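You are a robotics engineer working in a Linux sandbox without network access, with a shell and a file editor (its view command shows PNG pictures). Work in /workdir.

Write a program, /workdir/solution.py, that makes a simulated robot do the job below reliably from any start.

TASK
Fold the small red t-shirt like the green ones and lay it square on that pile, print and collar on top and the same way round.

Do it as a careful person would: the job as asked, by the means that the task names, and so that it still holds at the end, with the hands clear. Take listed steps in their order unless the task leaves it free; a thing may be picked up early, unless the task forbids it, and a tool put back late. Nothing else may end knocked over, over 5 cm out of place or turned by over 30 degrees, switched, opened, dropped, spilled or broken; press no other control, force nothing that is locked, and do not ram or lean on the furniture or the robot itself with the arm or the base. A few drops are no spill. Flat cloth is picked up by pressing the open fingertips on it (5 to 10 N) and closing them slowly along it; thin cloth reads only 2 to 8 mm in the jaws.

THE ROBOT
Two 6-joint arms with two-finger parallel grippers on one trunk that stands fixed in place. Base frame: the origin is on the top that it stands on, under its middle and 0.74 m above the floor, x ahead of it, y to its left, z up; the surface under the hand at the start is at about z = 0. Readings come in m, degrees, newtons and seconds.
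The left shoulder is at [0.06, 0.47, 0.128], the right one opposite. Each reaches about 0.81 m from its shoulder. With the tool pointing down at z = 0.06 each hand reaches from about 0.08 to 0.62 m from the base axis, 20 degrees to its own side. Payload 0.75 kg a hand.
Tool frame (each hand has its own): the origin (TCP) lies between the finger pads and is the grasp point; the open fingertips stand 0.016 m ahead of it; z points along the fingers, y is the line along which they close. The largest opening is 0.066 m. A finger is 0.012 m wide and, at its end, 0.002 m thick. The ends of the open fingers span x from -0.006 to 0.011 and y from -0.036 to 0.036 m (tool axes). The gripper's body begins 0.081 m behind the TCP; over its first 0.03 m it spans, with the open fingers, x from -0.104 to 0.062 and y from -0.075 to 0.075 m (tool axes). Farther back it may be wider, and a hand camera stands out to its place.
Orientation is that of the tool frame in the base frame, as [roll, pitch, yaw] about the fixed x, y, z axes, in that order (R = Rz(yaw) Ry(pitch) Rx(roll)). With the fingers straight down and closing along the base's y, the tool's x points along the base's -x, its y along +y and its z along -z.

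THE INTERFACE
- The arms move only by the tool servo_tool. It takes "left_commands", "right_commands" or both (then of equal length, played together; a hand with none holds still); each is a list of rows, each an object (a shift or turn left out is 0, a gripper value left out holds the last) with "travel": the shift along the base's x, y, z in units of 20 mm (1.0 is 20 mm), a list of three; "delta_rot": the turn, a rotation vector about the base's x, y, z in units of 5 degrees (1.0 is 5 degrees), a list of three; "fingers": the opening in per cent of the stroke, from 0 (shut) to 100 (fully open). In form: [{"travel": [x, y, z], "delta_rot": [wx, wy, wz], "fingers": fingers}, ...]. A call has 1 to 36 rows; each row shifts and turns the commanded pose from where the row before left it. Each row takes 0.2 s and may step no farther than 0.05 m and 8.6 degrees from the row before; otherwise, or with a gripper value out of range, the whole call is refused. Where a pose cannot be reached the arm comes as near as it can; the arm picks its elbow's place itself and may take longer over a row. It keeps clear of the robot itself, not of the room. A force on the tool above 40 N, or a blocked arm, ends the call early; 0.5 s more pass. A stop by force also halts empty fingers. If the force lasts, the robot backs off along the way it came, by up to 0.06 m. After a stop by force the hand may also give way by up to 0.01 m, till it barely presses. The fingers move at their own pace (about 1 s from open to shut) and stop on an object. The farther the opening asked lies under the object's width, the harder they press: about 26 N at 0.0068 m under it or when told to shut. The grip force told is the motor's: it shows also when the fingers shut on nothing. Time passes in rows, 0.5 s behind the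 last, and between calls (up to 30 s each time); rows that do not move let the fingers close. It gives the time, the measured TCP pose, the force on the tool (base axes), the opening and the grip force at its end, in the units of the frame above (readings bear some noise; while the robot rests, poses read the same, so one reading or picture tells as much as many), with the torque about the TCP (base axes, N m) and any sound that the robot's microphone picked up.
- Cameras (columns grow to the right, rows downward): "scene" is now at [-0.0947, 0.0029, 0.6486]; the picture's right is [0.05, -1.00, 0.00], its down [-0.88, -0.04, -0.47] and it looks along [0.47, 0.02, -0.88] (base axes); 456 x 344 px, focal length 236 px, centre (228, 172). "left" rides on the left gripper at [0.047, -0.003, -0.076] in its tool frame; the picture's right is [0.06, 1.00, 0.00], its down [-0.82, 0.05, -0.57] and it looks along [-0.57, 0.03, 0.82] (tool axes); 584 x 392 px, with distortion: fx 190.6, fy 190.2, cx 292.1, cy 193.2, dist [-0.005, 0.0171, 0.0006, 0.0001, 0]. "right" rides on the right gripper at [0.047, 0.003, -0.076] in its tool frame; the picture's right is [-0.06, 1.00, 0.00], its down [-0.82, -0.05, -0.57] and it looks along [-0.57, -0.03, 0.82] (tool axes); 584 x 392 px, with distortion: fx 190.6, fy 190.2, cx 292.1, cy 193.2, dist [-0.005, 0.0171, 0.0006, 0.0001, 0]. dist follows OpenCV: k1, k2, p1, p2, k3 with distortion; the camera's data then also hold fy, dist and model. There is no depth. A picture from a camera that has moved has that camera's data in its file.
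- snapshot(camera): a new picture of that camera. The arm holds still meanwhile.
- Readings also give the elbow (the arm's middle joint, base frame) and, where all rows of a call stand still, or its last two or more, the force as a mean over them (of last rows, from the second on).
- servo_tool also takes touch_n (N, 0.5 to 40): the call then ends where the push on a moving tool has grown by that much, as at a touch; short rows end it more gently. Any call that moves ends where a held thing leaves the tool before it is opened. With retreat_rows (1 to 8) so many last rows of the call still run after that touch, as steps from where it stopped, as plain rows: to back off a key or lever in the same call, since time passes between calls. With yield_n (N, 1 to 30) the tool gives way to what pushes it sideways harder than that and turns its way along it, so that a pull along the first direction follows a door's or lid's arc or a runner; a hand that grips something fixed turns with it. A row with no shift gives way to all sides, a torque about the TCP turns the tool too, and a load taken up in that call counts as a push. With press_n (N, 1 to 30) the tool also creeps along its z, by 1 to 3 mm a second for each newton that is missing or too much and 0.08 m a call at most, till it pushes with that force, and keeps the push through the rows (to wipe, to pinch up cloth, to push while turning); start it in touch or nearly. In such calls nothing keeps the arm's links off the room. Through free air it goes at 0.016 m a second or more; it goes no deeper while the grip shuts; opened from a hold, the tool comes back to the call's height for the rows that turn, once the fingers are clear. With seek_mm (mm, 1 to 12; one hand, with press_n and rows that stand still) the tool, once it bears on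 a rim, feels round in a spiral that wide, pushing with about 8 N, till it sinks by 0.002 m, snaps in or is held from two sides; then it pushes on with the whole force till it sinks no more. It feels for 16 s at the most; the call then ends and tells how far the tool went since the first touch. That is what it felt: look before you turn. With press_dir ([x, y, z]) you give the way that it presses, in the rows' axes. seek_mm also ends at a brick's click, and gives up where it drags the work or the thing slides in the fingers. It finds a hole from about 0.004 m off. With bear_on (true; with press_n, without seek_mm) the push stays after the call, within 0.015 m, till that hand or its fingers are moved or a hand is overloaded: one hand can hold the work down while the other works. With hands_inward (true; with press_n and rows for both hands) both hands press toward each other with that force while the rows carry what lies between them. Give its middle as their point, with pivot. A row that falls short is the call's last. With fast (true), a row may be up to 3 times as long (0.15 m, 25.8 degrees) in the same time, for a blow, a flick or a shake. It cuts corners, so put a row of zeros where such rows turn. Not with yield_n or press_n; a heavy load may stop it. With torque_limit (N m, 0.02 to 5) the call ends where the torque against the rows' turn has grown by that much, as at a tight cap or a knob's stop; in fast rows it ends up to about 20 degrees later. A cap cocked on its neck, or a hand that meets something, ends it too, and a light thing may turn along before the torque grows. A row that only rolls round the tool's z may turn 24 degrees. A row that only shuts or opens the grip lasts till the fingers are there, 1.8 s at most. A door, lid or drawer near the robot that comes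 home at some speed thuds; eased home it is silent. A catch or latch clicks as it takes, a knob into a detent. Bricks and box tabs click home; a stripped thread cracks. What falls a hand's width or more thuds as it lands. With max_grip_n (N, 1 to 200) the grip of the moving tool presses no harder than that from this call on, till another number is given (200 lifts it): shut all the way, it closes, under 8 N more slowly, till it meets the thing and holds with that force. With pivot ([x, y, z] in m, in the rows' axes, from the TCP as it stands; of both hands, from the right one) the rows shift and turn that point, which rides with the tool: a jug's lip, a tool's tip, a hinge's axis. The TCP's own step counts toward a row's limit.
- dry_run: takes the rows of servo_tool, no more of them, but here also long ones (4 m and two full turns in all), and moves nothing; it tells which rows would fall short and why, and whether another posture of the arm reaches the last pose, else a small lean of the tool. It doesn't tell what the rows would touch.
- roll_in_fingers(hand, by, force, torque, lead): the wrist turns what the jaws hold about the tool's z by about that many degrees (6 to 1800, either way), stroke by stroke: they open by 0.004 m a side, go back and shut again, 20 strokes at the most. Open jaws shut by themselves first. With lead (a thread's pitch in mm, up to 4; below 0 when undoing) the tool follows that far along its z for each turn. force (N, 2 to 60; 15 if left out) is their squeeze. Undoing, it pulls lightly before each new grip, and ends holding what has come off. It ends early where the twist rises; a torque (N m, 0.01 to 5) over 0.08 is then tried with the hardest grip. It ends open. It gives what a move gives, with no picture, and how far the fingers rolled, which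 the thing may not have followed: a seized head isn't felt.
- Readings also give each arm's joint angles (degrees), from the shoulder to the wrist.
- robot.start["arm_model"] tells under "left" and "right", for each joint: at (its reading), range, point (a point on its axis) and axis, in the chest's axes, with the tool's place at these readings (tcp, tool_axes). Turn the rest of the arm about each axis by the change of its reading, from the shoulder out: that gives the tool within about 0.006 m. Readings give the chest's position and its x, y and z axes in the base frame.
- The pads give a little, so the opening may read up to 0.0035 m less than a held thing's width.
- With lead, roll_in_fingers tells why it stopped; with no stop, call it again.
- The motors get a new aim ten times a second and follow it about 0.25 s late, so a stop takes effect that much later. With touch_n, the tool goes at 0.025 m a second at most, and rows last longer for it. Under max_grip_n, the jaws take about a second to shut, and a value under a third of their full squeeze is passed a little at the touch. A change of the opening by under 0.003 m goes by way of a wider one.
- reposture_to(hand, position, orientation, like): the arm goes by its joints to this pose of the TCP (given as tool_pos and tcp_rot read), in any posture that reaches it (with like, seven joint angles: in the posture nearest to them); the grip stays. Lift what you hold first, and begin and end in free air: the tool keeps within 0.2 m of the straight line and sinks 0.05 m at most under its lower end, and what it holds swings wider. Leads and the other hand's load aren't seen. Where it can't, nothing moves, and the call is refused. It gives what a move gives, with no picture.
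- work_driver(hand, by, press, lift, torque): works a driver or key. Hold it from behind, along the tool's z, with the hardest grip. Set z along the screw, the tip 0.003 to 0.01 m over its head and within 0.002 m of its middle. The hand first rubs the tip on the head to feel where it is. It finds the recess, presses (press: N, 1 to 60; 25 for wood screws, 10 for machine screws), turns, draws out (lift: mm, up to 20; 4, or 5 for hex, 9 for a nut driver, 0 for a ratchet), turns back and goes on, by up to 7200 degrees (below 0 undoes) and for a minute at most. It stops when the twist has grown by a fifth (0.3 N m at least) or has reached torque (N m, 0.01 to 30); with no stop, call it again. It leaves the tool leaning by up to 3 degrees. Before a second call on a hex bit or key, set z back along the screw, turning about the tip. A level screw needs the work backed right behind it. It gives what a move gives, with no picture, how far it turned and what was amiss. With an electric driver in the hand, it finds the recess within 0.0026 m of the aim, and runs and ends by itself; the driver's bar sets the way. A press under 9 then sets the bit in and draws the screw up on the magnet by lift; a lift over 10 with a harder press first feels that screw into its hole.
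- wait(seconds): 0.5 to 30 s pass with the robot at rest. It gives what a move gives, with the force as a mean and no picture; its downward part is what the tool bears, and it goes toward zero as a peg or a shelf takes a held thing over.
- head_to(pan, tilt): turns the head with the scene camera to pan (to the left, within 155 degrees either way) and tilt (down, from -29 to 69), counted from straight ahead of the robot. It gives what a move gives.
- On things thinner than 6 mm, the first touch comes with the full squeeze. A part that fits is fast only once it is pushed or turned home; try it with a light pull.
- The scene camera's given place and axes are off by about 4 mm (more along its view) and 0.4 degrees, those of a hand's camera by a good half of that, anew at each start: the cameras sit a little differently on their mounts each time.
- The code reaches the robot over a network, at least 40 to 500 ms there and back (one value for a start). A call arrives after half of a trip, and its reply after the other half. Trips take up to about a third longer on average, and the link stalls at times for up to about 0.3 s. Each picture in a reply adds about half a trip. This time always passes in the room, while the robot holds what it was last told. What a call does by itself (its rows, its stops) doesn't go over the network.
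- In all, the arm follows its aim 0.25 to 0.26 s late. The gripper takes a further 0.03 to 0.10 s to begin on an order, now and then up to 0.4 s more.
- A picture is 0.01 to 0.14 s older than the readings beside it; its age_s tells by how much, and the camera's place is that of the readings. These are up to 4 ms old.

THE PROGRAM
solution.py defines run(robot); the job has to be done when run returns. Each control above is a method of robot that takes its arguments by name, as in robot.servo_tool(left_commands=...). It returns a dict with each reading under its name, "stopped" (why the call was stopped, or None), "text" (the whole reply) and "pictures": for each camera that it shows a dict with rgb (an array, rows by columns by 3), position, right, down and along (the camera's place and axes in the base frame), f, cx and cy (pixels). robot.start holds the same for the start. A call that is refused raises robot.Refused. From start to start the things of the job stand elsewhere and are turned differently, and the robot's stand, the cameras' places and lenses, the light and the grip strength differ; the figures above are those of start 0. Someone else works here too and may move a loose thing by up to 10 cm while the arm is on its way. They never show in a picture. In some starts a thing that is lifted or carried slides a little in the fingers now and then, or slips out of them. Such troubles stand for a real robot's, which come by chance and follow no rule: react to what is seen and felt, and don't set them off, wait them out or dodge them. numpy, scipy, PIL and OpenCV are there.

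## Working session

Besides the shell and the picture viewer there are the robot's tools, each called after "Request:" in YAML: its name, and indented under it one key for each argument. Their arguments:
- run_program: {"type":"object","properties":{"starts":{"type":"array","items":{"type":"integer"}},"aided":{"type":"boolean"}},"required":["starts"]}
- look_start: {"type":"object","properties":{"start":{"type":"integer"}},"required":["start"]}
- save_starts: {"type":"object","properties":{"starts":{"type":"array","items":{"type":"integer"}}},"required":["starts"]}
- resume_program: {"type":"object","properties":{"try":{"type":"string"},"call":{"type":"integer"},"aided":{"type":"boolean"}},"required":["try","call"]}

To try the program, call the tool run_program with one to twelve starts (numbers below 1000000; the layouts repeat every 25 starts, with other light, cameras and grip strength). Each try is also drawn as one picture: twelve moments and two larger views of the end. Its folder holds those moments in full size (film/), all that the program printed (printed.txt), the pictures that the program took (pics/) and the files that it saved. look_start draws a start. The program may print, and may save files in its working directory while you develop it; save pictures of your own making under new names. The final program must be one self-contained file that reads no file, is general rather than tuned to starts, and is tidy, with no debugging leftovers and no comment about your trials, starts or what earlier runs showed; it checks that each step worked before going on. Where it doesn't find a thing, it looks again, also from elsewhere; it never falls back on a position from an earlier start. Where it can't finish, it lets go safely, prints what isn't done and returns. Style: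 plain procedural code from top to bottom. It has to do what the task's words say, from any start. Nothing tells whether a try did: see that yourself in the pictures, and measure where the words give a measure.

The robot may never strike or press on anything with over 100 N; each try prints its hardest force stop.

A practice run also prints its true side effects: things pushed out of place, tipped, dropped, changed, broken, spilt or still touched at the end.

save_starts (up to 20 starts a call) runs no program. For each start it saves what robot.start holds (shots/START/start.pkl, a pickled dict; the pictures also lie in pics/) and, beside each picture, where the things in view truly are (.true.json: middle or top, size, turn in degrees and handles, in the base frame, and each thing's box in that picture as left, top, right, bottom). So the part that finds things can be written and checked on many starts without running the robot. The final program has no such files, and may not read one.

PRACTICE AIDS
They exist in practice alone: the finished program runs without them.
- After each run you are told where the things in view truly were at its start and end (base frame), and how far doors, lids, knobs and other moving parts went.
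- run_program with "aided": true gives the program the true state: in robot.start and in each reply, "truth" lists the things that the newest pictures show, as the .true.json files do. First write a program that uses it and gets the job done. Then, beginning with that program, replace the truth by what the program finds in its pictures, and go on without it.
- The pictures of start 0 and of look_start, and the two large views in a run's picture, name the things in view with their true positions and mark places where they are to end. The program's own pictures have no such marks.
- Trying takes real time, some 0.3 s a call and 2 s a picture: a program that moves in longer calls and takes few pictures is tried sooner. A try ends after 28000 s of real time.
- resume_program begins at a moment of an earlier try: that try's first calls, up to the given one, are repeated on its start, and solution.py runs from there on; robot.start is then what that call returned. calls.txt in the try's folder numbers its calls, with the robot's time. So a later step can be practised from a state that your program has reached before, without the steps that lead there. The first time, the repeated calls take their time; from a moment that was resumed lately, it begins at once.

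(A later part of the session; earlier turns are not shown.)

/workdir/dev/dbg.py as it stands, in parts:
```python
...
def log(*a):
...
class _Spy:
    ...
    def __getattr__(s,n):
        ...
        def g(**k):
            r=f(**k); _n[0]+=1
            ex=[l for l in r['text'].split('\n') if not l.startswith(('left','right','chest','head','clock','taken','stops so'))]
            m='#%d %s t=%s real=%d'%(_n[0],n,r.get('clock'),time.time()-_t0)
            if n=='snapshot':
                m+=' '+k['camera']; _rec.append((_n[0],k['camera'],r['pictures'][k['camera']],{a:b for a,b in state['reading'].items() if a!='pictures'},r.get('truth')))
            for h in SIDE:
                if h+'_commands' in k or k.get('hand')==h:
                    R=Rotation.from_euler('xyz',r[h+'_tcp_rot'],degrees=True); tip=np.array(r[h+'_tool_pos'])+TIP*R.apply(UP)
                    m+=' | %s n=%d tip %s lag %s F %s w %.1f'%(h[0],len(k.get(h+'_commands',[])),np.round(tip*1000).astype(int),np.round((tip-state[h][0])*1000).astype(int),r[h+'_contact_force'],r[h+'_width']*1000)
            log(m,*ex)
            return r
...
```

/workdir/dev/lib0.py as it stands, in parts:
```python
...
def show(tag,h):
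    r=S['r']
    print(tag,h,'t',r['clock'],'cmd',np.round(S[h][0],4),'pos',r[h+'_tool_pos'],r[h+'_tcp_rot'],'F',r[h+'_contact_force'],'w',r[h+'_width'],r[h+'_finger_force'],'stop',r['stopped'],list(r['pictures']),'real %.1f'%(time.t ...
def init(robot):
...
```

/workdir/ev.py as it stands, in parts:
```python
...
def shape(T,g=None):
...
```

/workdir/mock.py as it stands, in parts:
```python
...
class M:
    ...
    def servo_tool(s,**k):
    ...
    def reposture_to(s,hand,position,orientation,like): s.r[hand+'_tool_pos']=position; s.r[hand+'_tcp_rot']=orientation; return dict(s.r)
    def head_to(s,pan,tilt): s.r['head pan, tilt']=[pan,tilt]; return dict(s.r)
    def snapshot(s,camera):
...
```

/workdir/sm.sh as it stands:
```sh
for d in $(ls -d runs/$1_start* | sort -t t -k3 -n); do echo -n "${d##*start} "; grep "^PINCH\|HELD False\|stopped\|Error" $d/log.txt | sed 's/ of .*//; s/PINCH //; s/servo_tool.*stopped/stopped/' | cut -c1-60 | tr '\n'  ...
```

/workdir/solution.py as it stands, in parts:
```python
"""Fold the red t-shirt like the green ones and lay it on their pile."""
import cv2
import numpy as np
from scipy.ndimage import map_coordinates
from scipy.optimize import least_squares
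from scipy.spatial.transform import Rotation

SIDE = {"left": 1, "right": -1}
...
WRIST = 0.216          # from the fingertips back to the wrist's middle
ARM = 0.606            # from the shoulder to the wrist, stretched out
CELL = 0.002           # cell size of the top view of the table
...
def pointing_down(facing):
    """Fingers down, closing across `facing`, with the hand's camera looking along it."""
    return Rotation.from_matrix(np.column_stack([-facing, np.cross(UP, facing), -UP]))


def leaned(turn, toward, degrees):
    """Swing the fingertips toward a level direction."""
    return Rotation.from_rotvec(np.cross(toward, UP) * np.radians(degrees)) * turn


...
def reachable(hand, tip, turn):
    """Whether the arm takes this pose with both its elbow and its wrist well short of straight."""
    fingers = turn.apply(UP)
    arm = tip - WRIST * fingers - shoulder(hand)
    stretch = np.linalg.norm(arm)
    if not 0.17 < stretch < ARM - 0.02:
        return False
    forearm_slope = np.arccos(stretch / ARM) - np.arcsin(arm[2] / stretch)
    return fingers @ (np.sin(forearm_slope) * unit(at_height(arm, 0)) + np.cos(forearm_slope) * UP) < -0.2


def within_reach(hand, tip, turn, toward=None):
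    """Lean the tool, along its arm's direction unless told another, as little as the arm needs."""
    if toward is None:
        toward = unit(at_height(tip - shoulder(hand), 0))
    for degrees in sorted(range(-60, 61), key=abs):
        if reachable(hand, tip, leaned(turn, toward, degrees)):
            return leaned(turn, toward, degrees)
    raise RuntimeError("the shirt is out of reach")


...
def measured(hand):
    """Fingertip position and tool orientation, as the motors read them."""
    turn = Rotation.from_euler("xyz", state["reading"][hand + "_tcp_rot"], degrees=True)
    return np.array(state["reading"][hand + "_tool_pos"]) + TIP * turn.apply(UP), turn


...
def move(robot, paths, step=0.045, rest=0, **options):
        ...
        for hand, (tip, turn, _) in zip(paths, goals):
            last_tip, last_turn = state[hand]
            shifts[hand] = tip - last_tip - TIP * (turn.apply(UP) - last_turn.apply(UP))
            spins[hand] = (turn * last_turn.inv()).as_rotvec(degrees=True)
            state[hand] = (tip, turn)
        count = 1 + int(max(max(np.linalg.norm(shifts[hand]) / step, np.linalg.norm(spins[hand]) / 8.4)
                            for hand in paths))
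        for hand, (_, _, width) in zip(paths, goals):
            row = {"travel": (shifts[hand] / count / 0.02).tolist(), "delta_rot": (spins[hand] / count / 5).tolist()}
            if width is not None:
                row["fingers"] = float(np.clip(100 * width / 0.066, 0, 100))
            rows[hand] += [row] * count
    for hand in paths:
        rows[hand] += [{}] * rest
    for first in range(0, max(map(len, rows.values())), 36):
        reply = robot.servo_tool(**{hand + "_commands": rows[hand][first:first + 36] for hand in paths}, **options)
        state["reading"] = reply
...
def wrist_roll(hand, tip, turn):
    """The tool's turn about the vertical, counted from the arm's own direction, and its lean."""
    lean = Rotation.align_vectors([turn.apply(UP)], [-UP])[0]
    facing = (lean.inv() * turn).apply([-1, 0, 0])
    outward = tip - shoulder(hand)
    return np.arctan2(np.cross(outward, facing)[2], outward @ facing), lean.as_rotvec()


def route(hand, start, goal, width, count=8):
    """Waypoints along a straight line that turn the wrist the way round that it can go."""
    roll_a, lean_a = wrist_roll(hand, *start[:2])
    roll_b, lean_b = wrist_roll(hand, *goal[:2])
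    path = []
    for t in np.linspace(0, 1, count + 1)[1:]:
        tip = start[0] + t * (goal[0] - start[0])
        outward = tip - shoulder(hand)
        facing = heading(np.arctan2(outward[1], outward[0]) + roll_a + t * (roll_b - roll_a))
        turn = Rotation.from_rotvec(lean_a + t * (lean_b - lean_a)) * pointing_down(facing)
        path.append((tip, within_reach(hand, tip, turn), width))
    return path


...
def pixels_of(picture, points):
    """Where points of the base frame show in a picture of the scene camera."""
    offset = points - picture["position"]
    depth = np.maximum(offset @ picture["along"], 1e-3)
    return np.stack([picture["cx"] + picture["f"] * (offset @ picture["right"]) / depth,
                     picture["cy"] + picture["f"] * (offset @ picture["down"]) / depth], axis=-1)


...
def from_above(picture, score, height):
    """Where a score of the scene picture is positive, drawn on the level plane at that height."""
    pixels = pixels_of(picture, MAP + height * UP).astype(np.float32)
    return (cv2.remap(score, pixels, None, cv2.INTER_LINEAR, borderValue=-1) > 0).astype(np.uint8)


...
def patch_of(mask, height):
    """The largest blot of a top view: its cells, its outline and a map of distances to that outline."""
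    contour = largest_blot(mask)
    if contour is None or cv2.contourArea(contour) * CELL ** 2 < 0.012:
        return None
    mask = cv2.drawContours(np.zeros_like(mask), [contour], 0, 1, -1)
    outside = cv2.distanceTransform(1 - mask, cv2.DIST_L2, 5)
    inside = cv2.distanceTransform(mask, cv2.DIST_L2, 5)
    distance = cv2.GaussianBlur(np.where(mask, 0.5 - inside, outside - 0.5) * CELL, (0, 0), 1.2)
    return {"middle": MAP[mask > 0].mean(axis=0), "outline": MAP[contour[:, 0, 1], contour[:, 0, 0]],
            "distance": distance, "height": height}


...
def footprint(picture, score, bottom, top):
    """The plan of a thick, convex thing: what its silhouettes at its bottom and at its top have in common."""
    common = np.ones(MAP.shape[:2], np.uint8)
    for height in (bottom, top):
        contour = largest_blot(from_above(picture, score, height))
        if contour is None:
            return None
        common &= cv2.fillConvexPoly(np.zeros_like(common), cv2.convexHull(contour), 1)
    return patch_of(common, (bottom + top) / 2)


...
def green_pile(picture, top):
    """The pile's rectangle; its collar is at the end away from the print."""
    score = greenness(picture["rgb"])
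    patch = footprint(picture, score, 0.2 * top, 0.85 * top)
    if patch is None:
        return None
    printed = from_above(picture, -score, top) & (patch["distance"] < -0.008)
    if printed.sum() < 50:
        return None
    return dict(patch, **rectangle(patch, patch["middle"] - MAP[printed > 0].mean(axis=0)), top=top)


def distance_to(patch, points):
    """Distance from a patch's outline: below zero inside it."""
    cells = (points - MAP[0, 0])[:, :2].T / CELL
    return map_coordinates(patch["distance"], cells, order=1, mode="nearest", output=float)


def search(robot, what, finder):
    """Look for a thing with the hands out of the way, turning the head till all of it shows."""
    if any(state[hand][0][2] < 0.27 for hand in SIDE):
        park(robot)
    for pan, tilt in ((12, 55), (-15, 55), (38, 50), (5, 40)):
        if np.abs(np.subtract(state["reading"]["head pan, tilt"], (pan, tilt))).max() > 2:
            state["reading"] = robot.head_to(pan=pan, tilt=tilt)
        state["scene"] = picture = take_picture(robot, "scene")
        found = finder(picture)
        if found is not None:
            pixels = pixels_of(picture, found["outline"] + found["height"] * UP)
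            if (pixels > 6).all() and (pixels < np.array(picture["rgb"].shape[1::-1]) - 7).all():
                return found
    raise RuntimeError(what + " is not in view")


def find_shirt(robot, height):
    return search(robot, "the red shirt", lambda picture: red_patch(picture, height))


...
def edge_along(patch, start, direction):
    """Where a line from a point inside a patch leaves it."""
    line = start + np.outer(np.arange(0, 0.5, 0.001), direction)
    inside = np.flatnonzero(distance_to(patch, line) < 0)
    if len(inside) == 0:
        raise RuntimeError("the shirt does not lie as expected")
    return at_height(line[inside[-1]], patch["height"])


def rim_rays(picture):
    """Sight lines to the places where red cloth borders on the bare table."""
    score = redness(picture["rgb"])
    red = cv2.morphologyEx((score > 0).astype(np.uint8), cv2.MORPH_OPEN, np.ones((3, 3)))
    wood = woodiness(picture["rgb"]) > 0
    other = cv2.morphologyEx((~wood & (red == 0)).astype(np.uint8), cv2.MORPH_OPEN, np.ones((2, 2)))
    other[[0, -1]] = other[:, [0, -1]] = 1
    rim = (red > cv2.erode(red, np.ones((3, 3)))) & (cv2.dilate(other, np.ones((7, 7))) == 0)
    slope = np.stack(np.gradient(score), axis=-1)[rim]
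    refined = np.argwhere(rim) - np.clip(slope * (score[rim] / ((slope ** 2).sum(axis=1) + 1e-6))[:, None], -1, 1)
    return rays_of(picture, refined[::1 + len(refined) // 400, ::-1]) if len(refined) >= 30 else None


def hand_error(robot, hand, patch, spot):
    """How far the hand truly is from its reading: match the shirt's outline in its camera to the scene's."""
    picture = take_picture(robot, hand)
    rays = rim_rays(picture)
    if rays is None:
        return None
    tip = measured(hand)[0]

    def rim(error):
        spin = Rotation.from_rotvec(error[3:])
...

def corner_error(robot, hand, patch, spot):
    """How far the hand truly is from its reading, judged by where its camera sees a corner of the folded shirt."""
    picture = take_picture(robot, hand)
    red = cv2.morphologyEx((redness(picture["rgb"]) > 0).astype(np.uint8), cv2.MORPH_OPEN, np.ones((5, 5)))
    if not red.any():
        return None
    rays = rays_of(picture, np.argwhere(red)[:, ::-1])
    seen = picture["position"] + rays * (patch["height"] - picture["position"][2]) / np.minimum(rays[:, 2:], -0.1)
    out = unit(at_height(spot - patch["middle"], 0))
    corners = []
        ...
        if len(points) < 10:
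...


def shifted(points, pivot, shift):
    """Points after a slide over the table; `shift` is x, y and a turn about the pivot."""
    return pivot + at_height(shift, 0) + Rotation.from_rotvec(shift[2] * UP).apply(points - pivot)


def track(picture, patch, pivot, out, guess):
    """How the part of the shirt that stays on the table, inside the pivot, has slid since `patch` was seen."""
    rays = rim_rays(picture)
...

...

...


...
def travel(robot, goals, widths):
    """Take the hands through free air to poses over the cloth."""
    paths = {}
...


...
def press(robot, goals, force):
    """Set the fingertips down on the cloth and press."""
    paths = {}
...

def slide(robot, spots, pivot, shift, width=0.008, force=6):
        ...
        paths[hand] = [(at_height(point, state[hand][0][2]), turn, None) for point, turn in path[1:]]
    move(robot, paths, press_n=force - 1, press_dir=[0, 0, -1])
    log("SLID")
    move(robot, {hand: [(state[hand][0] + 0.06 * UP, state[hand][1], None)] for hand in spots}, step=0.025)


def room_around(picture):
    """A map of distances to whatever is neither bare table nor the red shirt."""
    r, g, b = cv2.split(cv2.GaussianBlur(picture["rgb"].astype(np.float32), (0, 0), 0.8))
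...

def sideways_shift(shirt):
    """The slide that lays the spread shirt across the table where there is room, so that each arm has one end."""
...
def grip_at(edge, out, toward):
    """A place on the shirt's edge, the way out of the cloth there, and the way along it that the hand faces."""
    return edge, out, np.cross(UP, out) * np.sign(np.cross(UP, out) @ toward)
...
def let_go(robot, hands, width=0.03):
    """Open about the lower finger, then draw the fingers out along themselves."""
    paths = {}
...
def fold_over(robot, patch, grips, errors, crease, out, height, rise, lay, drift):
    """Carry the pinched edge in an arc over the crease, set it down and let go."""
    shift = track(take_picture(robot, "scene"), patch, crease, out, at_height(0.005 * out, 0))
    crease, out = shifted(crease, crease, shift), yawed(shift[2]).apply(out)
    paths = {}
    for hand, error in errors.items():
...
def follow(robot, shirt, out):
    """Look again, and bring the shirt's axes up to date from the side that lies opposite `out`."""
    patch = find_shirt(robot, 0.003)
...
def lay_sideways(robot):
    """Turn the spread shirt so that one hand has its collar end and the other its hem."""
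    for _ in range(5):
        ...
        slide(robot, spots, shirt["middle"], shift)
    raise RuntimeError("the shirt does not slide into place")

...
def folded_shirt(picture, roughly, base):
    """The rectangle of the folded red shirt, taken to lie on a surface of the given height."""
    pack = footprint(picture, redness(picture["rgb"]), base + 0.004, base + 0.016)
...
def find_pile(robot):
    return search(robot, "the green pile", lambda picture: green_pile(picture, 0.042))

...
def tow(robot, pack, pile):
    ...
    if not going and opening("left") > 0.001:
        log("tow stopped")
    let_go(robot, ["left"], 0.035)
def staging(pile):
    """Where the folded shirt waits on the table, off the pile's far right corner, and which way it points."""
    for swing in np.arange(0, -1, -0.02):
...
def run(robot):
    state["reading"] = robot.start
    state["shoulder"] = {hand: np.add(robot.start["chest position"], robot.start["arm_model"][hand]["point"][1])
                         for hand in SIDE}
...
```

```bash
cd /workdir && cat > dev/main.py <<'E'
"""Fold the red t-shirt like the green ones and lay it on their pile.

The spread shirt is turned sideways, its sides are folded in and its collar is folded over onto its hem. The
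folded shirt is then slid up to the pile, drawn onto it by one corner and squared up.

Lengths are in metres, forces in newtons, leans of the tool in degrees and all other angles in radians.
"""
import cv2
import numpy as np
from scipy.ndimage import map_coordinates
from scipy.optimize import least_squares
from scipy.spatial.transform import Rotation

SIDE = {"left": 1, "right": -1}
HAND = {1: "left", -1: "right"}
UP = np.array([0.0, 0.0, 1.0])

STROKE = 0.066                 # the fingers' largest opening
TIP = 0.016                    # the fingertips stand this far ahead of the TCP
WRIST = 0.216                  # from the fingertips back to the wrist's middle
ARM = 0.606                    # from the shoulder to the wrist, stretched out

PINCH_FORCE = 9                # push on the cloth while the fingers close
CLOTH = 0.0016                 # the least opening of fingers that have a hold of cloth
RETRY_LEANS = (0, 3, -2, 5, 1)  # added to the fingers' lean at each attempt of a pinch
PILE_TOP = 0.042               # height of the pile of two folded shirts
TOW_BEARING = np.radians(143.5)  # from a folded shirt's collar round to its corner at the left end of the fold
NEAT = 0.025                   # how far size and edges may differ from the pile's

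WOOD = np.array([1.16, 1.0, 0.77])  # red, green and blue of the table in neutral light
CELL = 0.002                   # cell size of the top view of the table
MAP = np.stack(np.broadcast_arrays(*np.ogrid[0:0.85:CELL, -0.6:0.95:CELL], 0.0), axis=-1)

state = {}                     # the last readings, the last look at the scene and each hand's commanded pose


# ---------------------------------------------------------------- geometry

def unit(vector):
    return vector / max(np.linalg.norm(vector), 1e-9)


def at_height(point, z):
    return np.array([point[0], point[1], z])


def heading(angle):
    return np.array([np.cos(angle), np.sin(angle), 0.0])


def bearing(vector):
    return np.arctan2(vector[1], vector[0])


def angle_between(first, second):
    return np.arctan2(np.cross(first, second)[2], first @ second)


def yawed(angle):
    return Rotation.from_rotvec(angle * UP)


def steps(count):
    return np.linspace(0, 1, count + 1)[1:]


def shifted(points, pivot, shift):
    """Points after a slide over the table; `shift` is x, y and a turn about the pivot."""
    return pivot + at_height(shift, 0) + yawed(shift[2]).apply(points - pivot)


def pointing_down(facing):
    """Fingers down, closing across `facing`, with the hand's camera looking along it."""
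    return Rotation.from_matrix(np.column_stack([-facing, np.cross(UP, facing), -UP]))


def leaned(turn, toward, degrees):
    """Swing the fingertips toward a level direction."""
    return Rotation.from_rotvec(np.cross(toward, UP) * np.radians(degrees)) * turn


def outward_of(hand, point):
    return unit(at_height(point - state["shoulder"][hand], 0))


def reachable(hand, tip, turn):
    """Whether the arm takes this pose with both its elbow and its wrist well short of straight."""
    fingers = turn.apply(UP)
    arm = tip - WRIST * fingers - state["shoulder"][hand]
    stretch = np.linalg.norm(arm)
    if not 0.17 < stretch < ARM - 0.02:
        return False
    forearm_slope = np.arccos(stretch / ARM) - np.arcsin(arm[2] / stretch)
    return fingers @ (np.sin(forearm_slope) * unit(at_height(arm, 0)) + np.cos(forearm_slope) * UP) < -0.2


def within_reach(hand, tip, turn, toward=None):
    """Lean the tool, along its arm's direction unless told another, as little as the arm needs."""
    if toward is None:
        toward = outward_of(hand, tip)
    for degrees in sorted(range(-60, 61), key=abs):
        if reachable(hand, tip, leaned(turn, toward, degrees)):
            return leaned(turn, toward, degrees)
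    raise RuntimeError("the shirt is out of reach")


def wrist_roll(hand, tip, turn):
    """The tool's turn about the vertical, counted from the arm's own direction, and its lean."""
    lean = Rotation.align_vectors([turn.apply(UP)], [-UP])[0]
    return angle_between(outward_of(hand, tip), (lean.inv() * turn).apply([-1, 0, 0])), lean.as_rotvec()


def route(hand, start, goal, width):
    """Waypoints along a straight line that turn the wrist the way round that it can go."""
    roll_a, lean_a = wrist_roll(hand, *start[:2])
    roll_b, lean_b = wrist_roll(hand, *goal[:2])
    path = []
    for t in steps(8):
        tip = start[0] + t * (goal[0] - start[0])
        facing = yawed(roll_a + t * (roll_b - roll_a)).apply(outward_of(hand, tip))
        turn = Rotation.from_rotvec(lean_a + t * (lean_b - lean_a)) * pointing_down(facing)
        path.append((tip, within_reach(hand, tip, turn), width))
    return path


# ---------------------------------------------------------------- moving

def measured(hand):
    """Fingertip position and tool orientation, as the motors read them."""
    turn = Rotation.from_euler("xyz", state["reading"][hand + "_tcp_rot"], degrees=True)
    return np.array(state["reading"][hand + "_tool_pos"]) + TIP * turn.apply(UP), turn


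def opening(hand):
    return state["reading"][hand + "_width"]


def move(robot, paths, step=0.045, rest=0, **options):
    """Take the hands together through their lists of (fingertip, orientation, opening). Tells if they arrived."""
    rows = {hand: [] for hand in paths}
    for goals in zip(*paths.values()):
        shifts, spins = {}, {}
        for hand, (tip, turn, _) in zip(paths, goals):
            last_tip, last_turn = state[hand]
            shifts[hand] = tip - last_tip - TIP * (turn.apply(UP) - last_turn.apply(UP))
            spins[hand] = (turn * last_turn.inv()).as_rotvec(degrees=True)
            state[hand] = (tip, turn)
        count = 1 + int(max(max(np.linalg.norm(shifts[hand]) / step, np.linalg.norm(spins[hand]) / 8.4)
                            for hand in paths))
        for hand, (_, _, width) in zip(paths, goals):
            row = {"travel": (shifts[hand] / count / 0.02).tolist(), "delta_rot": (spins[hand] / count / 5).tolist()}
            if width is not None:
                row["fingers"] = float(np.clip(100 * width / STROKE, 0, 100))
            rows[hand] += [row] * count
    for hand in paths:
        rows[hand] += [{}] * rest
    for first in range(0, max(map(len, rows.values())), 36):
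        commands = {hand + "_commands": rows[hand][first:first + 36] for hand in paths}
        state["reading"] = robot.servo_tool(**commands, **options)
        if state["reading"]["stopped"]:
            break
    if state["reading"]["stopped"] or any(np.linalg.norm(measured(hand)[0] - state[hand][0]) > 0.04 for hand in paths):
        state.update({hand: measured(hand) for hand in paths})
        return False
    return True


def park(robot):
    """Raise the hands and take them to the sides, out of the scene camera's way, with the elbows up."""
    paths = {}
    for hand, side in SIDE.items():
        tip, turn = state[hand]
        above = at_height(tip, max(tip[2], 0.13))
        aside = np.array([0.38, side * 0.42, 0.30])
        paths[hand] = [(above, within_reach(hand, above, turn), None)]
        paths[hand] += route(hand, paths[hand][0], (aside, pointing_down(heading(0))), None)
    move(robot, paths)
    for hand in SIDE:
        tip, turn, _ = paths[hand][-1]
        try:
            state["reading"] = robot.reposture_to(hand=hand, position=(tip - TIP * turn.apply(UP)).tolist(),
                                                  orientation=turn.as_euler("xyz", degrees=True).tolist(),
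                                                  like=[10, 0, 0, 80, 0, 105, 10])
            state[hand] = measured(hand) if state["reading"]["stopped"] else (tip, turn)
        except robot.Refused:
            print("The", hand, "arm keeps its posture.")


def travel(robot, goals, widths):
    """Take the hands through free air to poses over the cloth."""
    paths = {}
    for hand, (tip, turn) in goals.items():
        paths[hand] = route(hand, state[hand], (at_height(tip, max(tip[2], 0.13)), turn), widths[hand])
        paths[hand].append((tip, within_reach(hand, tip, turn), None))
    return move(robot, paths)


def bear_down(robot, hands, force):
    """Command the hands lower till each presses with about this force. The farther out, the softer the arm."""
    for _ in range(12):
        paths = {}
        for hand in hands:
            tip, turn = state[hand]
            missing = force - state["reading"][hand + "_contact_force"][2]
            softness = np.sum((tip - state["shoulder"][hand])[:2] ** 2) / 330
            if missing > 0.25 * force:
                paths[hand] = [(tip - np.clip(missing * softness, 0.001, 0.005) * UP, turn, None)]
        if not paths:
            return
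        move(robot, paths)


def press(robot, goals, force):
    """Set the fingertips down on the cloth and press."""
    paths = {}
    for hand, (tip, turn) in goals.items():
        lowest = np.abs(turn.as_matrix()[2, :2]) @ (0.008, opening(hand) / 2 + 0.002)
        paths[hand] = [(tip + (lowest + gap) * UP, turn, None) for gap in (0.02, 0.001)]
    move(robot, paths, step=0.015)
    bear_down(robot, goals, force)


def let_go(robot, hands, width=0.03):
    """Open about the lower finger, then draw the fingers out along themselves."""
    paths = {}
    for hand in hands:
        tip, turn = state[hand]
        raised = tip + abs(turn.apply([0, 1, 0])[2]) * width / 2 * UP
        paths[hand] = [(tip + t * (raised - tip), turn, t * width) for t in (0.4, 0.8, 1, 1)]
        for back in (0.015, 0.035, 0.06):
            point = raised - back * turn.apply(UP)
            paths[hand].append((point, within_reach(hand, point, turn), None))
    move(robot, paths)


def set_down(robot, hand):
    """Lower the hand till it touches what lies under it, and let go."""
    tip, turn = state[hand]
    if tip[2] > 0.03:
        move(robot, {hand: [(at_height(tip, 0.02), turn, None)]}, step=0.005, touch_n=6)
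    let_go(robot, [hand])


# ---------------------------------------------------------------- seeing

def take_picture(robot, camera):
    """A new picture, with its colour cast taken out by the wood of the table."""
    picture = robot.snapshot(camera=camera)["pictures"][camera]
    rgb = picture["rgb"].astype(np.float32)
    smooth = cv2.blur(rgb, (5, 5))
    r, g, b = cv2.split(smooth)
    wood = smooth[(r > 1.25 * b) & (r < 1.5 * g) & (g > 60)]
    if len(wood) > 2000:
        rgb *= WOOD / np.median(wood / wood[:, 1:2], axis=0)
    return dict(picture, rgb=rgb)


def redness(picture):
    """Above zero where the picture shows red cloth."""
    r, g, b = cv2.split(cv2.GaussianBlur(picture["rgb"], (0, 0), 0.6))
    return (r - 2 * g + np.minimum(b, g)) / (r + 15) - 0.2


def greenness(picture):
    """Above zero where the picture shows green cloth."""
    r, g, b = cv2.split(cv2.GaussianBlur(picture["rgb"], (0, 0), 0.6))
    return (g - np.maximum(r, 1.08 * b)) / (g + 15) - 0.01


def woodiness(picture):
    """Above zero where the picture shows the bare table."""
    r, g, b = cv2.split(cv2.GaussianBlur(picture["rgb"], (0, 0), 0.8))
    warm = (r > 1.15 * b) & (r > g) & (redness(picture) < 0)
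    bright = g > 0.5 * np.percentile(np.append(g[warm], 100), 80)
    return (warm & bright & (np.abs(b / (r + 1) * WOOD[0] / WOOD[2] - 1) < 0.27)).astype(np.float32) - 0.5


def cleaned(mask, size):
    return cv2.morphologyEx(mask.astype(np.uint8), cv2.MORPH_OPEN, np.ones((size, size)))


def widened(mask, size):
    return cv2.dilate(mask, np.ones((size, size)))


def pixels_of(picture, points):
    """Where points of the base frame show in a picture of the scene camera."""
    offset = points - picture["position"]
    depth = np.maximum(offset @ picture["along"], 1e-3)
    return np.stack([picture["cx"] + picture["f"] * (offset @ picture["right"]) / depth,
                     picture["cy"] + picture["f"] * (offset @ picture["down"]) / depth], axis=-1)


def rays_of(picture, pixels):
    lens = np.array([[picture["f"], 0, picture["cx"]], [0, picture.get("fy", picture["f"]), picture["cy"]], [0, 0, 1]])
    flat = cv2.undistortPoints(np.array(pixels, float).reshape(-1, 1, 2), lens,
                               np.array(picture.get("dist", np.zeros(5)), float))[:, 0]
    return flat[:, :1] * picture["right"] + flat[:, 1:] * picture["down"] + picture["along"]


def on_plane(eye, rays, height):
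    return eye + rays * (height - eye[2]) / np.minimum(rays[:, 2:], -0.1)


def from_above(picture, score, height):
    """Where a score of the scene picture is positive, drawn on the level plane at that height."""
    pixels = pixels_of(picture, MAP + height * UP).astype(np.float32)
    return (cv2.remap(score, pixels, None, cv2.INTER_LINEAR, borderValue=-1) > 0).astype(np.uint8)


def largest_blot(mask):
    contours = cv2.findContours(cleaned(mask, 3), cv2.RETR_EXTERNAL, cv2.CHAIN_APPROX_NONE)[0]
    return max(contours, key=cv2.contourArea, default=None)


def patch_of(mask, height):
    """The largest blot of a top view: its middle, its outline and a map of distances to that outline."""
    contour = largest_blot(mask)
    if contour is None or cv2.contourArea(contour) * CELL ** 2 < 0.012:
        return None
    mask = cv2.drawContours(np.zeros_like(mask), [contour], 0, 1, -1)
    outside = cv2.distanceTransform(1 - mask, cv2.DIST_L2, 5)
    inside = cv2.distanceTransform(mask, cv2.DIST_L2, 5)
    distance = cv2.GaussianBlur(np.where(mask, 0.5 - inside, outside - 0.5) * CELL, (0, 0), 1.2)
    return {"middle": MAP[mask > 0].mean(axis=0), "outline": MAP[contour[:, 0, 1], contour[:, 0, 0]],
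            "distance": distance, "height": height}


def distance_to(patch, points):
    """Distance from a patch's outline: below zero inside it."""
    cells = (points - MAP[0, 0])[:, :2].T / CELL
    return map_coordinates(patch["distance"], cells, order=1, mode="nearest", output=float)


def edge_along(patch, start, direction):
    """Where a line from a point inside a patch leaves it."""
    line = start + np.outer(np.arange(0, 0.5, 0.001), direction)
    inside = np.flatnonzero(distance_to(patch, line) < 0)
    if len(inside) == 0:
        raise RuntimeError("the shirt does not lie as expected")
    return at_height(line[inside[-1]], patch["height"])


def footprint(picture, score, bottom, top):
    """The plan of a thick, convex thing: what its silhouettes at its bottom and at its top have in common."""
    common = np.ones(MAP.shape[:2], np.uint8)
    for height in (bottom, top):
        contour = largest_blot(from_above(picture, score, height))
        if contour is None:
            return None
        common &= cv2.fillConvexPoly(np.zeros_like(common), cv2.convexHull(contour), 1)
    return patch_of(common, (bottom + top) / 2)


def rectangle(patch, roughly):
    """A patch with the middle, axes and size of a folded shirt whose collar lies roughly in the given direction."""
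    rim = patch["outline"] - patch["middle"]
    angles = bearing(roughly) + np.radians(np.arange(-45, 45))
    angle = min(angles, key=lambda a: np.ptp(rim @ heading(a)) * np.ptp(rim @ heading(a + np.pi / 2)))
    for _ in range(2):
        u, v = rim @ heading(angle), rim @ heading(angle + np.pi / 2)
        sides = [(np.abs(u) < 0.33 * np.ptp(u)) & (sign * v > 0) for sign in (1, -1)]
        angle += np.mean([np.polyfit(u[side], v[side], 1)[0] for side in sides])
    along, across = heading(angle), heading(angle + np.pi / 2)
    left, right = (np.mean(rim[side] @ across) for side in sides)
    low, high = np.percentile(rim @ along, [4, 99.5])
    return dict(patch, middle=patch["middle"] + (low + high) / 2 * along + (left + right) / 2 * across,
                along=along, across=across, length=high - low + CELL, width=left - right + CELL)


def print_on(picture, score, patch, height):
    """The middle of the print on a folded shirt, or None if no print shows."""
    printed = from_above(picture, -score, height) & (patch["distance"] < -0.008)
    return MAP[printed > 0].mean(axis=0) if printed.sum() >= 50 else None


def green_pile(picture):
    """The pile's rectangle; its collar is at the end away from the print."""
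    score = greenness(picture)
    patch = footprint(picture, score, 0.2 * PILE_TOP, 0.85 * PILE_TOP)
    printed = patch and print_on(picture, score, patch, PILE_TOP)
    if printed is None:
        return None
    silhouette = from_above(picture, score, patch["height"]) & (patch["distance"] < 0.04)
    return dict(rectangle(patch, patch["middle"] - printed), silhouette=silhouette)


def follow_pile(picture, pile):
    """Bring the pile's place up to date, though most of it may be hidden. Tells if it has been moved."""
    green = from_above(picture, greenness(picture), pile["height"])
    nearby = np.linalg.norm(MAP - pile["middle"], axis=-1) < 0.26
    log("pile strays", np.sum(nearby & (cleaned(green, 7) > widened(pile["silhouette"], 9))))  # DEV
    if np.sum(nearby & (cleaned(green, 7) > widened(pile["silhouette"], 9))) < 300:
        return False
    evidence = green - from_above(picture, woodiness(picture), pile["height"]).astype(np.float32)
    fit = cv2.matchTemplate(np.pad(evidence, 60), pile["silhouette"].astype(np.float32), cv2.TM_CCORR)
    cells = np.subtract(np.unravel_index(fit.argmax(), fit.shape), 60)
    pile.update(middle=pile["middle"] + at_height(CELL * cells, 0), silhouette=np.roll(pile["silhouette"], cells, (0, 1)))
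    return True


def folded_shirt(picture, roughly, base):
    """The rectangle of the folded red shirt, taken to lie on a surface of the given height."""
    patch = footprint(picture, redness(picture), base + 0.004, base + 0.016)
    return patch and dict(rectangle(patch, roughly), base=base)


def spread_shirt(patch):
    """A patch with the axes, hem and length of the spread shirt, found from its mirror symmetry."""
    middle = patch["middle"]
    rim = patch["outline"] - middle

    def asymmetry(angle):
        across = np.cross(UP, heading(angle))
        return np.abs(distance_to(patch, middle + rim - 2 * np.outer(rim @ across, across))).mean()

    along = heading(min(np.radians(np.arange(-90, 90, 0.5)), key=asymmetry))
    across = np.cross(UP, along)
    if rim[np.argmax(np.abs(rim @ across))] @ along < 0:
        along, across = -along, -across
    u, v = rim @ along, rim @ across
    hem = np.median(u[(u < 0) & (np.abs(v) < 0.5 * v.max())]) - CELL / 2
    return dict(patch, hem=middle + hem * along, along=along, across=across, length=u.max() - hem, span=np.ptp(v))


def search(robot, what, finder):
    """Look for a thing with the hands out of the way, turning the head till all of it shows."""
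    if any(state[hand][0][2] < 0.27 for hand in SIDE):
        park(robot)
    for pan, tilt in ((12, 55), (-15, 55), (38, 50), (5, 40), (12, 68)):
        if np.abs(np.subtract(state["reading"]["head pan, tilt"], (pan, tilt))).max() > 2:
            state["reading"] = robot.head_to(pan=pan, tilt=tilt)
        state["scene"] = picture = take_picture(robot, "scene")
        found = finder(picture)
        if found is not None:
            pixels = pixels_of(picture, found["outline"] + found["height"] * UP)
            if (pixels > 6).all() and (pixels < np.array(picture["rgb"].shape[1::-1]) - 7).all():
                return found
    raise RuntimeError(what + " is not in view")


def find_shirt(robot, height):
    return search(robot, "the red shirt",
                  lambda picture: patch_of(from_above(picture, redness(picture), height), height))


def find_folded(robot, roughly, base):
    return search(robot, "the red shirt", lambda picture: folded_shirt(picture, roughly, base))


def find_pile(robot):
    return search(robot, "the green pile", green_pile)


def shirt_has_moved(robot):
    """Whether red shows where there was none at the last search."""
    before, now = (cleaned(redness(picture) > 0, 3) for picture in (state["scene"], take_picture(robot, "scene")))
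    log("shirt strays", round(np.sum(now > widened(before, 5)) / before.sum(), 3))  # DEV
    return np.sum(now > widened(before, 5)) > 0.03 * before.sum()


def room_around(picture):
    """A map of distances to whatever is neither bare table nor the red shirt."""
    r, g, b = cv2.split(cv2.GaussianBlur(picture["rgb"], (0, 0), 0.8))
    free = from_above(picture, np.minimum(r - 1.15 * b, r - g), 0)
    free = cv2.morphologyEx(free, cv2.MORPH_CLOSE, np.ones((9, 9)))
    return {"distance": CELL * cv2.distanceTransform(free, cv2.DIST_L2, 5)}


def rim_rays(picture):
    """Sight lines to the places where red cloth borders on the bare table."""
    score = redness(picture)
    red = cleaned(score > 0, 3)
    other = cleaned((woodiness(picture) < 0) & (red == 0), 2)
    other[[0, -1]] = other[:, [0, -1]] = 1
    rim = (red & widened(1 - red, 3)) > widened(other, 7)
    slope = np.stack(np.gradient(score), axis=-1)[rim]
    refined = np.argwhere(rim) - np.clip(slope * (score[rim] / ((slope ** 2).sum(axis=1) + 1e-6))[:, None], -1, 1)
    return rays_of(picture, refined[::1 + len(refined) // 400, ::-1]) if len(refined) >= 30 else None


def outline_error(robot, hand, patch, spot):
    """How far the hand truly is from its reading: match the shirt's outline in its camera to the scene's."""
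    picture = take_picture(robot, hand)
    rays = rim_rays(picture)
    if rays is None:
        return None
    tip = measured(hand)[0]

    def rim(error):
        spin = Rotation.from_rotvec(error[3:])
        eye = tip + error[:3] + spin.apply(picture["position"] - tip)
        points = on_plane(eye, spin.apply(rays), patch["height"])
        return points, 0.002 + 0.05 * ((points - eye) @ picture["along"]) ** 2

    def misfit(error):
        points, blur = rim(error)
        terms = distance_to(patch, points) / blur
        return np.concatenate([terms / (1 + terms ** 2) ** 0.3, error[:3] / 0.004, error[3:] / 0.02])

    error = least_squares(misfit, np.zeros(6), x_scale=[0.005] * 3 + [0.03] * 3, max_nfev=30).x
    points, blur = rim(error)
    misses = np.abs(distance_to(patch, points))
    log("hand_error", hand, np.round(error[:3] * 1000, 1), np.round(np.degrees(error[3:]), 1), np.mean(misses < 2 * blur).round(2))  # DEV
    if np.mean(misses < 2 * blur) < 0.55 or np.linalg.norm(error[:3]) > 0.045:
        return None
    near = points[(np.linalg.norm(points - spot, axis=1) < 0.05) & (misses < 0.015)]
    local = least_squares(lambda shift: np.append(distance_to(patch, near + at_height(shift, 0)), shift), [0.0, 0.0],
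                          x_scale=0.005, max_nfev=10).x
    return at_height(error[:2] + local, 0), Rotation.from_rotvec(error[3:])


def corner_error(robot, hand, patch, spot):
    """How far the hand truly is from its reading, judged by where its camera sees a corner of the folded shirt."""
    picture = take_picture(robot, hand)
    red = cleaned(redness(picture) > 0, 5)
    if not red.any():
        return None
    seen = on_plane(picture["position"], rays_of(picture, np.argwhere(red)[:, ::-1]), patch["height"])
    out = unit(at_height(spot - patch["middle"], 0))
    corners = []
    for points in (patch["outline"], seen):
        points = points[np.linalg.norm((points - spot)[:, :2], axis=1) < 0.08]
        if len(points) < 10:
            return None
        reach = points @ out
        flanks = points[reach > reach.max() - 0.016] @ np.cross(UP, out)
        corners.append(reach.max() * out + (flanks.min() + flanks.max()) / 2 * np.cross(UP, out))
    log("corner_error", np.round((corners[0] - corners[1]) * 1000, 1))  # DEV
    if np.linalg.norm(corners[0] - corners[1]) > 0.045:
        return None
    return corners[0] - corners[1], Rotation.identity()


def track(picture, patch, pivot, out, guess):
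    """How the part of the shirt that stays on the table, inside the pivot, has slid since `patch` was seen."""
    rays = rim_rays(picture)
    if rays is None:
        return guess
    seen = on_plane(picture["position"], rays, patch["height"])
    seen = seen[(seen - shifted(pivot, pivot, guess)) @ yawed(guess[2]).apply(out) < -0.02]

    def misfit(shift, scale):
        terms = distance_to(patch, pivot + yawed(-shift[2]).apply(seen - pivot - at_height(shift, 0))) / scale
        return np.concatenate([terms / (1 + terms ** 2) ** 0.4, (shift - guess) / [0.02, 0.02, 0.05]])

    shift = guess
    for scale in (0.02, 0.006, 0.002):
        shift = least_squares(misfit, shift, args=(scale,), x_scale=[0.01, 0.01, 0.05], max_nfev=20).x
    log("track", np.round(guess, 3), np.round(shift, 3), len(seen), np.mean(np.abs(misfit(shift, 0.002)) < 1).round(2))  # DEV
    return shift


def follow_shirt(robot, shirt, out):
    """Look again, and bring the shirt's axes up to date from the side that lies opposite `out`."""
    patch = find_shirt(robot, 0.003)
    guess = sum(((patch["outline"] @ axis).min() - (shirt["outline"] @ axis).min()) * axis
                for axis in (out, shirt["along"]))
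    pivot = shirt["hem"] + shirt["length"] / 2 * shirt["along"] + 0.07 * out
    shift = track(state["scene"], shirt, pivot, out, guess)
    return {**shirt, **patch, "hem": shifted(shirt["hem"], pivot, shift),
            "along": yawed(shift[2]).apply(shirt["along"]), "across": yawed(shift[2]).apply(shirt["across"])}


# ---------------------------------------------------------------- handling the cloth

def slide(robot, spots, pivot, shift, width=0.008, force=6):
    """Slide and turn the shirt with fingertips pressed on it at the given spots; two hands keep it taut."""
    count = 2 + int((np.linalg.norm(shift[:2]) + 0.22 * abs(shift[2])) / 0.025)
    between = np.mean(list(spots.values()), axis=0)
    paths = {}
    for hand, spot in spots.items():
        facing = bearing(outward_of(hand, pivot + at_height(shift, 0) / 2)) - shift[2] / 2
        paths[hand] = []
        for t in np.linspace(0, 1, count + 1):
            point = shifted(spot + 0.025 * min(1, 3 * t) * (spot - between), pivot, t * shift)
            turn = pointing_down(heading(facing + t * shift[2]))
            paths[hand].append((point, within_reach(hand, point + 0.02 * outward_of(hand, point), turn)))
    above = {hand: (path[0][0] + 0.035 * UP, path[0][1]) for hand, path in paths.items()}
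    if not travel(robot, above, dict.fromkeys(spots, width)) or shirt_has_moved(robot):
        return
    press(robot, {hand: path[0] for hand, path in paths.items()}, force)
    for hand, path in paths.items():
        paths[hand] = [(at_height(point, state[hand][0][2]), turn, None) for point, turn in path[1:]]
    move(robot, paths, press_n=force - 1, press_dir=[0, 0, -1])
    log("SLID")  # DEV
    move(robot, {hand: [(state[hand][0] + 0.06 * UP, state[hand][1], None)] for hand in spots}, step=0.025)


def grip_at(edge, out, toward):
    """A place on the shirt's edge, the way out of the cloth there, and the way along it that the hand faces."""
    return edge, out, np.cross(UP, out) * np.sign(np.cross(UP, out) @ toward)


def close_on_cloth(robot, grips, widths, leans):
    """Shut the pressed fingers slowly, easing their lean so that the inner one stays down on the cloth."""
    turns = {hand: state[hand][1] for hand in grips}
    closed = 0
    for _ in range(3):
        paths = {hand: [] for hand in grips}
        for hand, (_, out, _) in grips.items():
            sink = widths[hand] / 2 * np.radians(leans[0] - 2)
            for t in steps(8)[int(8 * closed):]:
                tip = state[hand][0] - sink * ((1 - closed) ** 2 - (1 - t) ** 2) * UP
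                turn = leaned(turns[hand], out, (leans[0] - leans[1]) * min(1, 1.6 * t))
                paths[hand].append((tip, turn, (1 - t) * widths[hand]))
        if move(robot, paths, rest=2):
            return
        closed = np.clip(min(1 - opening(hand) / widths[hand] for hand in grips), 0, 0.9)
        bear_down(robot, grips, PINCH_FORCE)


def pinch(robot, patch, grips, depth, leans, splay=0, locate=outline_error, hover=0.07):
    """Pinch up the shirt's edge at each hand's place, with one finger `depth` inside it and the other outside.

    `leans` is the fingers' lean toward the cloth before and after they close; `splay` leans two wrists apart.
    Gives how far each hand truly is from its reading, or None if a hand got no hold.
    """
    goals, above, widths, errors = {}, {}, {}, {}
    for hand, (edge, out, facing) in grips.items():
        rim = [(edge_along(patch, edge - 0.06 * out + aside * facing, out) - edge) @ out
               for aside in (-0.007, 0, 0.006)]
        widths[hand] = min(0.06, 2 * (np.ptp(rim) + depth + 0.007))
        tip = edge + (max(rim) + 0.007 - widths[hand] / 2) * out
        turn = within_reach(hand, tip, leaned(leaned(pointing_down(facing), -facing, splay), -out, leans[0]), facing)
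        goals[hand] = (tip, turn)
        above[hand] = (tip - hover * turn.apply(UP) + 0.002 * splay * facing, turn)
    if not travel(robot, above, widths) or shirt_has_moved(robot):
        return None
    for hand, (tip, turn) in goals.items():
        found = locate(robot, hand, patch, grips[hand][0])
        if found is None:
            return None
        errors[hand], twist = found
        goals[hand] = (tip - errors[hand], within_reach(hand, tip - errors[hand], twist.inv() * turn, grips[hand][2]))
    press(robot, goals, PINCH_FORCE)
    close_on_cloth(robot, grips, widths, leans)
    log("PINCH", [round(opening(hand) * 1000, 1) for hand in grips], "of", [int(widths[hand] * 1000) for hand in grips], round(splay, 1))  # DEV
    if all(opening(hand) >= CLOTH for hand in grips):
        return {hand: at_height(errors[hand], 0.001 - measured(hand)[0][2]) for hand in grips}
    move(robot, {hand: [(state[hand][0] + rise * UP, state[hand][1], part * widths[hand])
                        for rise, part in ((0.004, 0.3), (0.008, 0.7), (0.02, 1), (0.05, 1))] for hand in grips})
    return None


def fold_over(robot, patch, grips, errors, crease, out, arc, drift):
    """Carry the pinched edge in an arc over the crease, set it down and let go.

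    If a hand loses its hold on the way, the edge is laid down on the side of the crease that is nearer.
    """
    shift = track(take_picture(robot, "scene"), patch, crease, out, 0.005 * out)
    crease, out = shifted(crease, crease, shift), yawed(shift[2]).apply(out)
    paths = {}
    for hand, error in errors.items():
        tip, turn = measured(hand)[0] + error, state[hand][1]
        radius = (tip - crease) @ out
        log("radius", round(radius, 3))  # DEV
        foot = at_height(tip - radius * out, 0) - error
        facing = grip_at(tip, out, grips[hand][2])[2]
        swivel = arc["swivel"] * angle_between(grips[hand][1], out)
        tip_in = arc["tip_in"] + max(0, np.degrees(np.arcsin((yawed(swivel) * turn).apply(UP) @ facing)) - 4)
        paths[hand] = []
        for t in steps(14):
            point = foot + radius * np.cos(t * np.pi) * out + min(1, 1.5 * t) * drift.get(hand, 0)
            point[2] += np.hypot(arc["end_height"] * min(1, 2 * t), arc["rise"] * radius * np.sin(t * np.pi))
            pose = leaned(leaned(yawed(t * swivel) * turn, facing, -t * tip_in), out, t * arc["trail"])
            paths[hand].append((point, within_reach(hand, point, pose), None))
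    if not move(robot, paths):
        log("HELD False", [round(opening(hand) * 1000, 1) for hand in paths])  # DEV
        done = min(np.argmin([np.linalg.norm(goal[0] - state[hand][0]) for goal in path])
                   for hand, path in paths.items())
        move(robot, {hand: path[done:] if done > 8 else path[done::-1] for hand, path in paths.items()})
    if drift: take_picture(robot, "scene")  # DEV
    let_go(robot, grips)


# ---------------------------------------------------------------- folding

def sideways_shift(shirt):
    """The slide that lays the spread shirt across the table where there is room, and the side its collar goes to."""
    room = room_around(state["scene"])
    choices = []
    for side in (1, -1):
        for offset in np.arange(0.0, 0.125, 0.01):
            shift = at_height(np.array([0.34, side * offset, 0]) - shirt["middle"],
                              angle_between(shirt["along"], heading(side * 1.62)))
            gap = min(distance_to(room, shifted(shirt["outline"], shirt["middle"], part)).min()
                      for part in (0.4 * shift, 0.7 * shift, shift, shift - [0.075, 0, 0]))
            cost = -10 * min(gap, 0.03) + 0.3 * np.linalg.norm(shift[:2]) + 0.05 * abs(shift[2]) + abs(offset - 0.05)
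            choices.append((cost, shift, side))
    return min(choices, key=lambda choice: choice[0])[1:]


def lay_sideways(robot):
    """Turn the spread shirt so that one hand has its collar end and the other its hem."""
    for _ in range(7):
        shirt = spread_shirt(find_shirt(robot, 0.002))
        shift, side = sideways_shift(shirt)
        log("sideways", side, shift.round(3))  # DEV
        if np.all(np.abs(shift) < (0.025, 0.04, 0.14)):
            brief("flat", shirt)  # DEV
            return shirt
        up, out = shirt["length"] * shirt["along"], side * 0.245 * shirt["span"] * shirt["across"]
        spots = {HAND[side]: shirt["hem"] + 0.79 * up + out, HAND[-side]: shirt["hem"] + 0.1 * up - out}
        slide(robot, spots, shirt["middle"], shift)
    raise RuntimeError("the shirt does not slide into place")


def fold_side(robot, shirt, side, width, place):
    """Fold one side in to leave a strip of the given width, with one hand at the cuff and the other at the hem."""
    arc = {"rise": 0.7, "end_height": 0.016, "trail": 38, "tip_in": 0, "swivel": 1}
    collar_side = 1 if shirt["along"][1] > 0 else -1
    retries = list(RETRY_LEANS)
    for _ in range(9):
        hem, along, out = shirt["hem"], shirt["along"], side * shirt["across"]
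        middle = hem + shirt["length"] / 2 * along
        sleeve = shirt["outline"][(shirt["outline"] - middle) @ along > 0] - hem
        cuff = np.mean(sleeve[sleeve @ out > (sleeve @ out).max() - 0.006] @ along)
        edges = {HAND[collar_side]: edge_along(shirt, hem + (cuff - 0.005) * along, out),
                 HAND[-collar_side]: edge_along(shirt, hem + 0.025 * along, out)}
        log("SIDE", [int(1000 * (edge - hem) @ out) for edge in edges.values()], middle.round(3), round(np.degrees(bearing(along)), 1))  # DEV
        other_side = np.mean([(hem - edge_along(shirt, middle + end * along, -out)) @ out for end in (-0.15, 0, 0.15)])
        crease = width - other_side if other_side < 0.7 * width else width / 2 + 0.007
        grips = {hand: grip_at(edge, out, outward_of(hand, edge + 0.15 * out))
                 for hand, edge in edges.items() if (edge - hem) @ out > crease + 0.028}
        if not grips:
            return shirt
        if np.linalg.norm((place - middle) * [1, 0.5, 0]) > 0.03:
            spots = {HAND[end * collar_side]: middle + (0.36 * end * shirt["length"] - 0.015) * along for end in (1, -1)}
            slide(robot, spots, middle, place - middle)
        elif retries:
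            errors = pinch(robot, shirt, grips, 0.012, np.add((7, 2.5), retries.pop(0)))
            if errors:
                fold_over(robot, shirt, grips, errors, middle + crease * out, out, arc, {})
        shirt = follow_shirt(robot, shirt, out)
    raise RuntimeError("a side of the shirt does not stay folded in")


def shoulder_grips(strip):
    """Where the hands take the shoulders of the strip, whose collar points at the robot."""
    left = -strip["across"]
    grips = {}
    for hand, side in SIDE.items():
        reach = strip["outline"] @ (0.5 * strip["along"] + 0.87 * side * left)
        corner = strip["outline"][reach > reach.max() - 0.003].mean(axis=0)
        out = yawed(-side * 0.38).apply(strip["along"])
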